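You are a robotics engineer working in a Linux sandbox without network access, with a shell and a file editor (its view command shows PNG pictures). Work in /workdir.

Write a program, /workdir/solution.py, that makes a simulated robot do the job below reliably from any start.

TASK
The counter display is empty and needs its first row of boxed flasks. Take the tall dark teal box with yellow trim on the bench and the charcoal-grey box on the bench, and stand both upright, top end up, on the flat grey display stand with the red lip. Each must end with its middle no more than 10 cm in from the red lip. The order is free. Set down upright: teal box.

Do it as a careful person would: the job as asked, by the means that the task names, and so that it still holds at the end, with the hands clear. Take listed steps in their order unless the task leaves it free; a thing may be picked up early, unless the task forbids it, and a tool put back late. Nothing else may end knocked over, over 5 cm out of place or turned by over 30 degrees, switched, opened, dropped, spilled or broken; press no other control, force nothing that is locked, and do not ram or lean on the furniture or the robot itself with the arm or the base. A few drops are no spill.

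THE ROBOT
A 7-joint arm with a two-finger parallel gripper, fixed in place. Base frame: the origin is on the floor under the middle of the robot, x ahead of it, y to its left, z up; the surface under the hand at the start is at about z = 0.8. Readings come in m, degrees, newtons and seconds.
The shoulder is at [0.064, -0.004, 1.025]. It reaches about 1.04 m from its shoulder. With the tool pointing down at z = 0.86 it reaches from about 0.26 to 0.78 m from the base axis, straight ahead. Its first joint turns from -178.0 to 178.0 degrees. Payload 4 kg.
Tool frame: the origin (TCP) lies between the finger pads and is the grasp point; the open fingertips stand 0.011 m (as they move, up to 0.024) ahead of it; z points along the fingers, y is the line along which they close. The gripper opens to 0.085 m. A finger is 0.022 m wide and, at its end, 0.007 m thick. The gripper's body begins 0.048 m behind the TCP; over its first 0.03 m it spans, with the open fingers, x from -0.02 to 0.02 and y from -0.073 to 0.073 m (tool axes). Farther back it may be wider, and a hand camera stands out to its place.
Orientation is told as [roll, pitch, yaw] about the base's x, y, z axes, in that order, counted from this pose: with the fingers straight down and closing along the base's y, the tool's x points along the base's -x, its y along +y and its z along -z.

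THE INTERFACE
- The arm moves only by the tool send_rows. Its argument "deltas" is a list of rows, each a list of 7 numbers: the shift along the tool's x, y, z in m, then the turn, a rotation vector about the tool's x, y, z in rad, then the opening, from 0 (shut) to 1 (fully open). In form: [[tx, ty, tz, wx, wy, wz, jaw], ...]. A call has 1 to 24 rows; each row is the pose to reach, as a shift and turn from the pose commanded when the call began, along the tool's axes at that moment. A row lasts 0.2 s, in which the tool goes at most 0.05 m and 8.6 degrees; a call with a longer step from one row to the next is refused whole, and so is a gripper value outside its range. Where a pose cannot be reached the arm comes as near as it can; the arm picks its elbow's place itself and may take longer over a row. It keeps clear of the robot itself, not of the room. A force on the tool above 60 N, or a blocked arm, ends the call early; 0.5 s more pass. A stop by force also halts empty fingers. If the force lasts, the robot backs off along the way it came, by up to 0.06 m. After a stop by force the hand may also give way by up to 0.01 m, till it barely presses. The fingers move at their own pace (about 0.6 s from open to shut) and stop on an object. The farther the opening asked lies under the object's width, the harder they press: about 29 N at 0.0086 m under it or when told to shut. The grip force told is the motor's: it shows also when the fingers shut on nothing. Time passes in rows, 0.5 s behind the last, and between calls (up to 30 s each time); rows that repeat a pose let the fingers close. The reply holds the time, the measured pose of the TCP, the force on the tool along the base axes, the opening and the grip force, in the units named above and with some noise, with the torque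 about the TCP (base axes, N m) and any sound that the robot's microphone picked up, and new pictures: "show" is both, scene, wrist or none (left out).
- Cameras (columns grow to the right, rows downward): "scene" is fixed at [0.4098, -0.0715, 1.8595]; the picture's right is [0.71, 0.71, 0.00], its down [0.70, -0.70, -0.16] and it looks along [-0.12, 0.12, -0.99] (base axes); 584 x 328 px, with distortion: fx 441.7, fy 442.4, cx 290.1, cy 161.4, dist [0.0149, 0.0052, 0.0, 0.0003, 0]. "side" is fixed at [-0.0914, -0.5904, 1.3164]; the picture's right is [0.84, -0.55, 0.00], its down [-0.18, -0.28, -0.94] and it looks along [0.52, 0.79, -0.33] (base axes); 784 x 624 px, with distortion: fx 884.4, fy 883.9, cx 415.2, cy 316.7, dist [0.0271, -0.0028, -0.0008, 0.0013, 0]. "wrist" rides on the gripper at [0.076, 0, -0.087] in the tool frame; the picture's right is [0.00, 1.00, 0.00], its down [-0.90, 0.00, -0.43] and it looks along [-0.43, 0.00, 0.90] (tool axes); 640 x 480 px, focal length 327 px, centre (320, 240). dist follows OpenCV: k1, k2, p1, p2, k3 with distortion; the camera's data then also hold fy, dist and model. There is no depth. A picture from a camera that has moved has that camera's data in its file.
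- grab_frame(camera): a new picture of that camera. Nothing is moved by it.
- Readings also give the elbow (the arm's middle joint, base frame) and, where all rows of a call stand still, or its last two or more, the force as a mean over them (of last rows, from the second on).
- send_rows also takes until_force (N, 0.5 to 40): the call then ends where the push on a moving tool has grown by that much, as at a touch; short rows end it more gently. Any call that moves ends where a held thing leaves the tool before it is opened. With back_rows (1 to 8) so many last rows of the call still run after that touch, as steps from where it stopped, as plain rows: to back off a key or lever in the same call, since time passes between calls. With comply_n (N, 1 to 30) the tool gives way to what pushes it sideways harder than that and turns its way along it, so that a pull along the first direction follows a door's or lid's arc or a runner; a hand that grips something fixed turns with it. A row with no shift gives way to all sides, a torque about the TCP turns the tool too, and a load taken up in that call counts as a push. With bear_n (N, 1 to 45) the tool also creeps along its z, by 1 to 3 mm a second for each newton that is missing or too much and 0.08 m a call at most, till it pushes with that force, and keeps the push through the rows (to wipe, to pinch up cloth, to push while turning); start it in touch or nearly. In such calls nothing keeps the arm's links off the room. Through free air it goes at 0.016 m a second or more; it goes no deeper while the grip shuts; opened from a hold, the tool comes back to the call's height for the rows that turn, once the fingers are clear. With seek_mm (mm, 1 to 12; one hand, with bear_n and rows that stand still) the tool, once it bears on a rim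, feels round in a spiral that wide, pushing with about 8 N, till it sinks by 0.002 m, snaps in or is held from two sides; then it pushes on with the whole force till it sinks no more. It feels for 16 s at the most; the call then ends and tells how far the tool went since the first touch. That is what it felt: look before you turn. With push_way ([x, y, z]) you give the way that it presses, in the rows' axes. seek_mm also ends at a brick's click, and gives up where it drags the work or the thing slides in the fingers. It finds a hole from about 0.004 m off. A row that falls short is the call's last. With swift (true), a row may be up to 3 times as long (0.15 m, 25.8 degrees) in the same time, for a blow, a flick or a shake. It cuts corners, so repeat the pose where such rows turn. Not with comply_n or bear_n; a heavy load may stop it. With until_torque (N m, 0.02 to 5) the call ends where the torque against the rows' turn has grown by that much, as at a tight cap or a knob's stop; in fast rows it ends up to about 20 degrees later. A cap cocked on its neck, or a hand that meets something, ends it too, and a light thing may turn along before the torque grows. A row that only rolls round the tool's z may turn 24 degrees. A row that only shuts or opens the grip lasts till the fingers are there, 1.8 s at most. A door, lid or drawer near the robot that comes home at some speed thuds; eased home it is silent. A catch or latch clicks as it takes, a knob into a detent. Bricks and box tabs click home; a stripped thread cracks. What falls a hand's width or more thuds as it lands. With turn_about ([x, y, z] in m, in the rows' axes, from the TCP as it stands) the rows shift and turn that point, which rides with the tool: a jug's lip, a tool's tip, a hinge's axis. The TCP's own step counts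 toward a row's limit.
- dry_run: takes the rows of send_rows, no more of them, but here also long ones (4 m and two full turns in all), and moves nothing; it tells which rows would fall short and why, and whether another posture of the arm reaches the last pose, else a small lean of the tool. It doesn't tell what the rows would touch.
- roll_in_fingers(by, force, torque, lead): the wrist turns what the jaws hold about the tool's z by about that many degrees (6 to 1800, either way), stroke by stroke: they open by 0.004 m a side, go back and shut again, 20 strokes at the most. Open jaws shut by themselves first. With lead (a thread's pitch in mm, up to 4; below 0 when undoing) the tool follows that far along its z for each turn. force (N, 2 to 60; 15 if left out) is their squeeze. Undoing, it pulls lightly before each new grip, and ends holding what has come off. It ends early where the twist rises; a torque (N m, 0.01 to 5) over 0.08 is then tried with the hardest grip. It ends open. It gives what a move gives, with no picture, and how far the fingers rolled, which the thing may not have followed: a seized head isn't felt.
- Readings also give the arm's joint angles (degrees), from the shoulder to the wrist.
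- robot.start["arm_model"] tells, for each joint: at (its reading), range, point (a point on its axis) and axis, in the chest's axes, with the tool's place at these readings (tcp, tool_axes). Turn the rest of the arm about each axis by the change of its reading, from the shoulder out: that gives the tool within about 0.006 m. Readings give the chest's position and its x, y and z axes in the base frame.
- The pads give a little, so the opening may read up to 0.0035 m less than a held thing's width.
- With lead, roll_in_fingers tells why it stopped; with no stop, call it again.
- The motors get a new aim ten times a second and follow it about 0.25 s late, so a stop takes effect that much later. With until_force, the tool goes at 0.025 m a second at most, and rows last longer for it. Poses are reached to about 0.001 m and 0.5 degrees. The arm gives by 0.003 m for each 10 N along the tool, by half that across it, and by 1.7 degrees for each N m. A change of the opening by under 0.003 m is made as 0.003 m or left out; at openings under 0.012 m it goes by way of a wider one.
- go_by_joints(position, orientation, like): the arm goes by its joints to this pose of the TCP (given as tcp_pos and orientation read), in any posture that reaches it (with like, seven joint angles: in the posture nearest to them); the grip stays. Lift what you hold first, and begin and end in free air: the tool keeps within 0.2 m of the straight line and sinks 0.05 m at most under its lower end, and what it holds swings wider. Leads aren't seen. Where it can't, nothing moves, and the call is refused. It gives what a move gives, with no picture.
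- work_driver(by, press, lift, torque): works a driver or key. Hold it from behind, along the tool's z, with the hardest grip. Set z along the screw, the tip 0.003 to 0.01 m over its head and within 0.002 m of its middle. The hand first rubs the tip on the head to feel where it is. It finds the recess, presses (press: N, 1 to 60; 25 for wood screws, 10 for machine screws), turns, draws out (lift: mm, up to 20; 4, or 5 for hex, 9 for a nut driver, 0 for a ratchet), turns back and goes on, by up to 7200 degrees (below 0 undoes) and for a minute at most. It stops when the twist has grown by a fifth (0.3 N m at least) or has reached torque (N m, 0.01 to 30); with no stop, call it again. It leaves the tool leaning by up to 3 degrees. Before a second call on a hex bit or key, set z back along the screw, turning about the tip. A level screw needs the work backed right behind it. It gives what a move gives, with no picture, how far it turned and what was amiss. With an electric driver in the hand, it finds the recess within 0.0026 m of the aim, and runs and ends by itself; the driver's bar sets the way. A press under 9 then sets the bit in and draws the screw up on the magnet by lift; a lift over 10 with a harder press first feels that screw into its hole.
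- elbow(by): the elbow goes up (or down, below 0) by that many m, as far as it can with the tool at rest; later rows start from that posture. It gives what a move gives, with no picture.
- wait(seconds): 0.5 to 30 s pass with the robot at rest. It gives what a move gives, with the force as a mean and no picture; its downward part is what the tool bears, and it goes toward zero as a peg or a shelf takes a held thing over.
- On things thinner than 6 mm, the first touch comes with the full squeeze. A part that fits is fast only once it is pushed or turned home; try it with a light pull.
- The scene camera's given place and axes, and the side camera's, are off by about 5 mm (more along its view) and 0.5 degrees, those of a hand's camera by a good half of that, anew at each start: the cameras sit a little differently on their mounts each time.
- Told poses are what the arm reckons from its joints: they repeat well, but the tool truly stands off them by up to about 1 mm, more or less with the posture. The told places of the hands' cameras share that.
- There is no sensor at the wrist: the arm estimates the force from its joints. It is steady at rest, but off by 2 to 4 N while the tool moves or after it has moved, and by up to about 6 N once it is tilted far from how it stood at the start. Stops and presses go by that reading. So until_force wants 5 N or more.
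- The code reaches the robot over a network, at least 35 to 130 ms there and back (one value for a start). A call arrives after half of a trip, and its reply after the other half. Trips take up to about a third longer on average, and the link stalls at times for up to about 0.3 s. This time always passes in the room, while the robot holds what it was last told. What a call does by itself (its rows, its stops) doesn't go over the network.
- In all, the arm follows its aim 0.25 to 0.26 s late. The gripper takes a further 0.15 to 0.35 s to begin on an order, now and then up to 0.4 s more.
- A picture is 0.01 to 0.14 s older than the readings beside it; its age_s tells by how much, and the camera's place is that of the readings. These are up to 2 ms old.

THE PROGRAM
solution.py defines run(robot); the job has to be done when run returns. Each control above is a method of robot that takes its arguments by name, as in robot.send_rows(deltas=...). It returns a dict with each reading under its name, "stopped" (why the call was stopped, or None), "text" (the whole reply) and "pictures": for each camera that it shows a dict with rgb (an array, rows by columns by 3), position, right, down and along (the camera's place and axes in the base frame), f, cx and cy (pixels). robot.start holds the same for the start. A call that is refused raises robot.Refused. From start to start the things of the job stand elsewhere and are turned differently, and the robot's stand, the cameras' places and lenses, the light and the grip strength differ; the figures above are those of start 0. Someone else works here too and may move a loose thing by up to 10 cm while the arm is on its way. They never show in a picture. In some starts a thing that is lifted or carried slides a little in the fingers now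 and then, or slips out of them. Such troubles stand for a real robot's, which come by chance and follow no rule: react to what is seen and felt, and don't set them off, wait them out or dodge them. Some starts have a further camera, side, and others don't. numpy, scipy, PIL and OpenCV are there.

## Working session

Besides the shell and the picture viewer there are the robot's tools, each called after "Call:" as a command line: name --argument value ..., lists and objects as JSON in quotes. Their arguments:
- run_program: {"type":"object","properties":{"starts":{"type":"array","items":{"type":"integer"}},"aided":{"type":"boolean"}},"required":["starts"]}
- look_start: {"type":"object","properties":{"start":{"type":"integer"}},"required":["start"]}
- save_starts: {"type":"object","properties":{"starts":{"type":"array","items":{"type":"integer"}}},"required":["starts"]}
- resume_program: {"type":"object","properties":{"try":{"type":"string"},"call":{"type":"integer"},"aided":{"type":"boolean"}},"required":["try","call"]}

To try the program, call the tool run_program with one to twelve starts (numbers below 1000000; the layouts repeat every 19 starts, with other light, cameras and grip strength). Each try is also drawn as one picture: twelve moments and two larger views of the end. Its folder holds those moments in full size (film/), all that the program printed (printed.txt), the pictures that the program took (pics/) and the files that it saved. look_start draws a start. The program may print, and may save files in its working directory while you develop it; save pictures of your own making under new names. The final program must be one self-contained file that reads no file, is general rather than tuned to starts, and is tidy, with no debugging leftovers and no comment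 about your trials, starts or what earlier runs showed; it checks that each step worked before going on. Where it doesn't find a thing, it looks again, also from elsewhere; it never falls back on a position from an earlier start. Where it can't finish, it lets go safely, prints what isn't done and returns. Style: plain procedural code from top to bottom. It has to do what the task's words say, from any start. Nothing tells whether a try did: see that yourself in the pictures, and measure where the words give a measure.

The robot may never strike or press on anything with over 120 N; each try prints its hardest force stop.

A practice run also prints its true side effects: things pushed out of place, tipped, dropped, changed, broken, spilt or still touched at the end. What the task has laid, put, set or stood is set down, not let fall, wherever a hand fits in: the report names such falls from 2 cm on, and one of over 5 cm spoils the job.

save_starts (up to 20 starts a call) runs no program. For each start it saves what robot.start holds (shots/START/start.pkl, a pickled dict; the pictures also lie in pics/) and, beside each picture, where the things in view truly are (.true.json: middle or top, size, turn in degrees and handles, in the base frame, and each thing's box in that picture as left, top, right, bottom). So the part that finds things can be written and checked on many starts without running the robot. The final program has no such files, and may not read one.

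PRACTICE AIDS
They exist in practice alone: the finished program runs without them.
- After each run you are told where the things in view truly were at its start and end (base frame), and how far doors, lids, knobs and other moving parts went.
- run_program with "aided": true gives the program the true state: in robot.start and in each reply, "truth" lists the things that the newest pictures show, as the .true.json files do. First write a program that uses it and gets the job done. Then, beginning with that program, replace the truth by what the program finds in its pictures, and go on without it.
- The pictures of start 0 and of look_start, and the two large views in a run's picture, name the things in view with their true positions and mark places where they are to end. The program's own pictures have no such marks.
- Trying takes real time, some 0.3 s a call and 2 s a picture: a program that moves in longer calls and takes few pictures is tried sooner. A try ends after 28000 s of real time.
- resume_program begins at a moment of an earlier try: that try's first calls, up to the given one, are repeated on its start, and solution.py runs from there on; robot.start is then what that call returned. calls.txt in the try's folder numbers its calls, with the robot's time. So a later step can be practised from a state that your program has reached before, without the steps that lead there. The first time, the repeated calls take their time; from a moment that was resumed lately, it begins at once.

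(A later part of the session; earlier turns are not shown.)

View /workdir/runs/018_start1003/film.png

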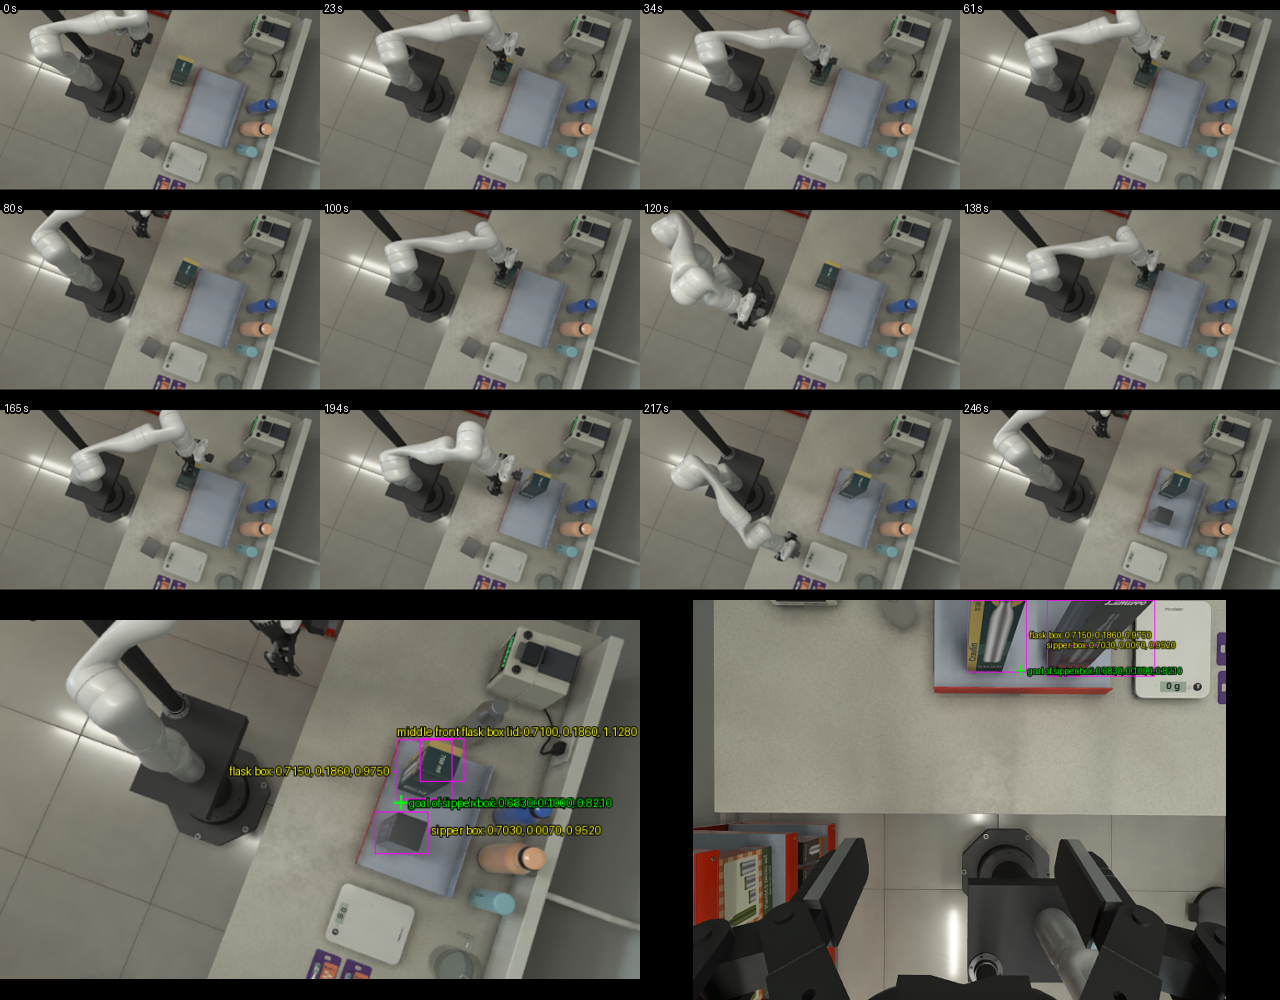

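```bash
cd /workdir && ls runs/018_start1005 runs/018_start1005/pics | head -14; sed -n 10,22p runs/018_start1005/calls.txt | cut -c1-220; cmp main.py solution.py && echo same
```

```text
runs/018_start1005:
calls.txt
film
film.png
pics
printed.txt
solution.py

runs/018_start1005/pics:
000_scene.json
000_scene.png
000_side.json
000_side.png
000_wrist.json
10 29.3 s send_rows
11 30.6 s send_rows
12 31.5 s send_rows
13 34.5 s send_rows
14 36.0 s send_rows
15 38.0 s send_rows
16 39.7 s send_rows
17 41.9 s send_rows
18 42.9 s send_rows
19 44.6 s send_rows
20 46.9 s send_rows
21 49.3 s send_rows
22 51.4 s send_rows
same
```

```bash
cd /workdir && cat > t30.py <<'EOF'
import glob,json,cv2,numpy as np
rows=[]
for n in (1003,1005,1011):
    fs=sorted(glob.glob('runs/018_start%d/pics/*_wrist.png'%n)); P=np.array([json.load(open(f[:-3]+'json'))['position'] for f in fs])
    z=P[:,2]; ends=[i for i in range(2,len(fs)-1) if z[i]<1.25 and z[i+1]>1.38]
    print(n,[(fs[i][-13:-10],P[i].round(3).tolist()) for i in ends])
    for i in ends:
        j=i
        while z[j-1]<z[j]+0.036 : j-=1
        a=[cv2.imread(fs[k])[180:480,130:510] for k in (j,i)]
        im=(255*(np.vstack(a)/255)**0.7).astype(np.uint8); im=cv2.resize(im,None,fx=.55,fy=.55,interpolation=cv2.INTER_AREA)
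        cv2.putText(im,'%d %s-%s'%(n,fs[j][-13:-10],fs[i][-13:-10]),(3,16),0,0.55,(0,0,255),2); rows.append(im)
while len(rows)%7: rows.append(rows[0]*0)
cv2.imwrite('v/a.png',np.vstack([np.hstack(rows[i:i+7]) for i in range(0,len(rows),7)]))
EOF
python t30.py
```

```text
1003 [('020', [0.606, 0.19, 1.213]), ('037', [0.59, 0.194, 1.21]), ('057', [0.604, 0.188, 1.213]), ('076', [0.605, 0.19, 1.212]), ('099', [0.743, 0.187, 1.226]), ('125', [0.739, 0.008, 1.172])]
1005 [('023', [0.636, 0.189, 1.22]), ('038', [0.364, -0.102, 1.162]), ('064', [0.638, 0.011, 1.173])]
1011 [('023', [0.644, 0.195, 1.219]), ('042', [0.36, 0.132, 1.164]), ('068', [0.64, 0.015, 1.173])]
```

View /workdir/v/a.png

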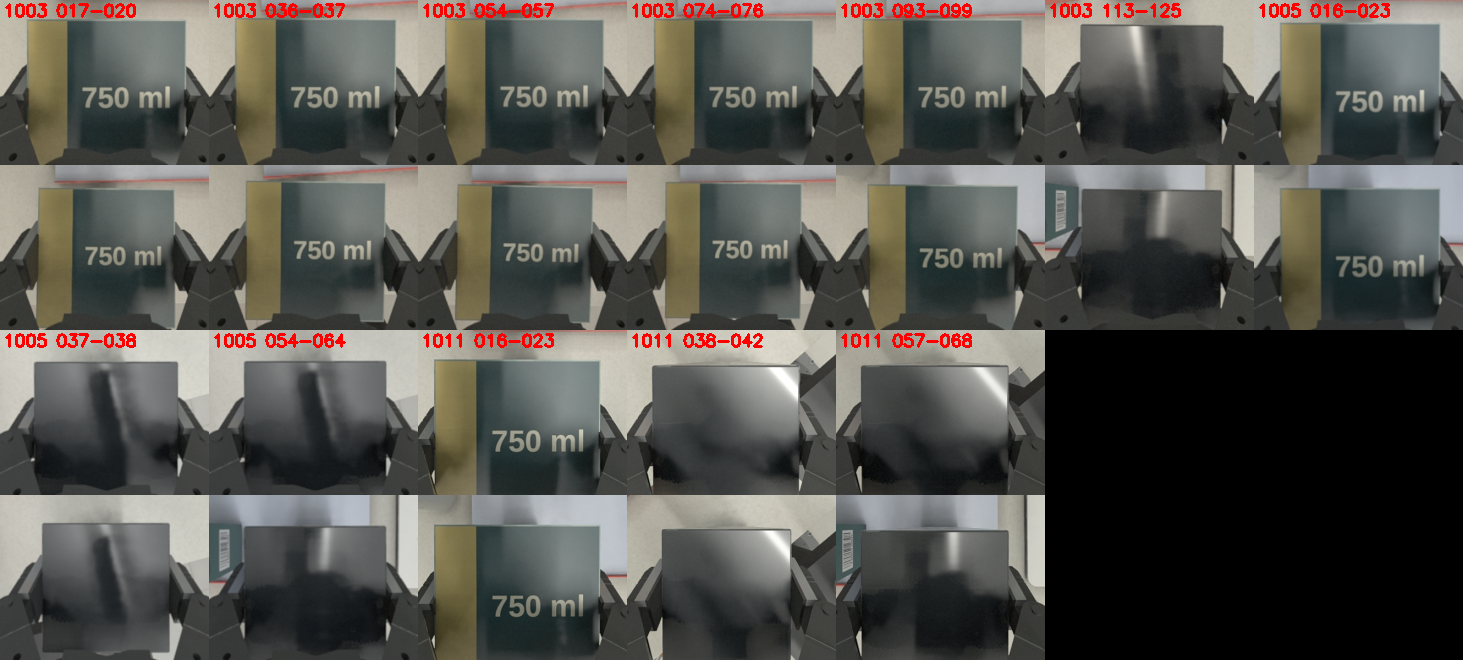

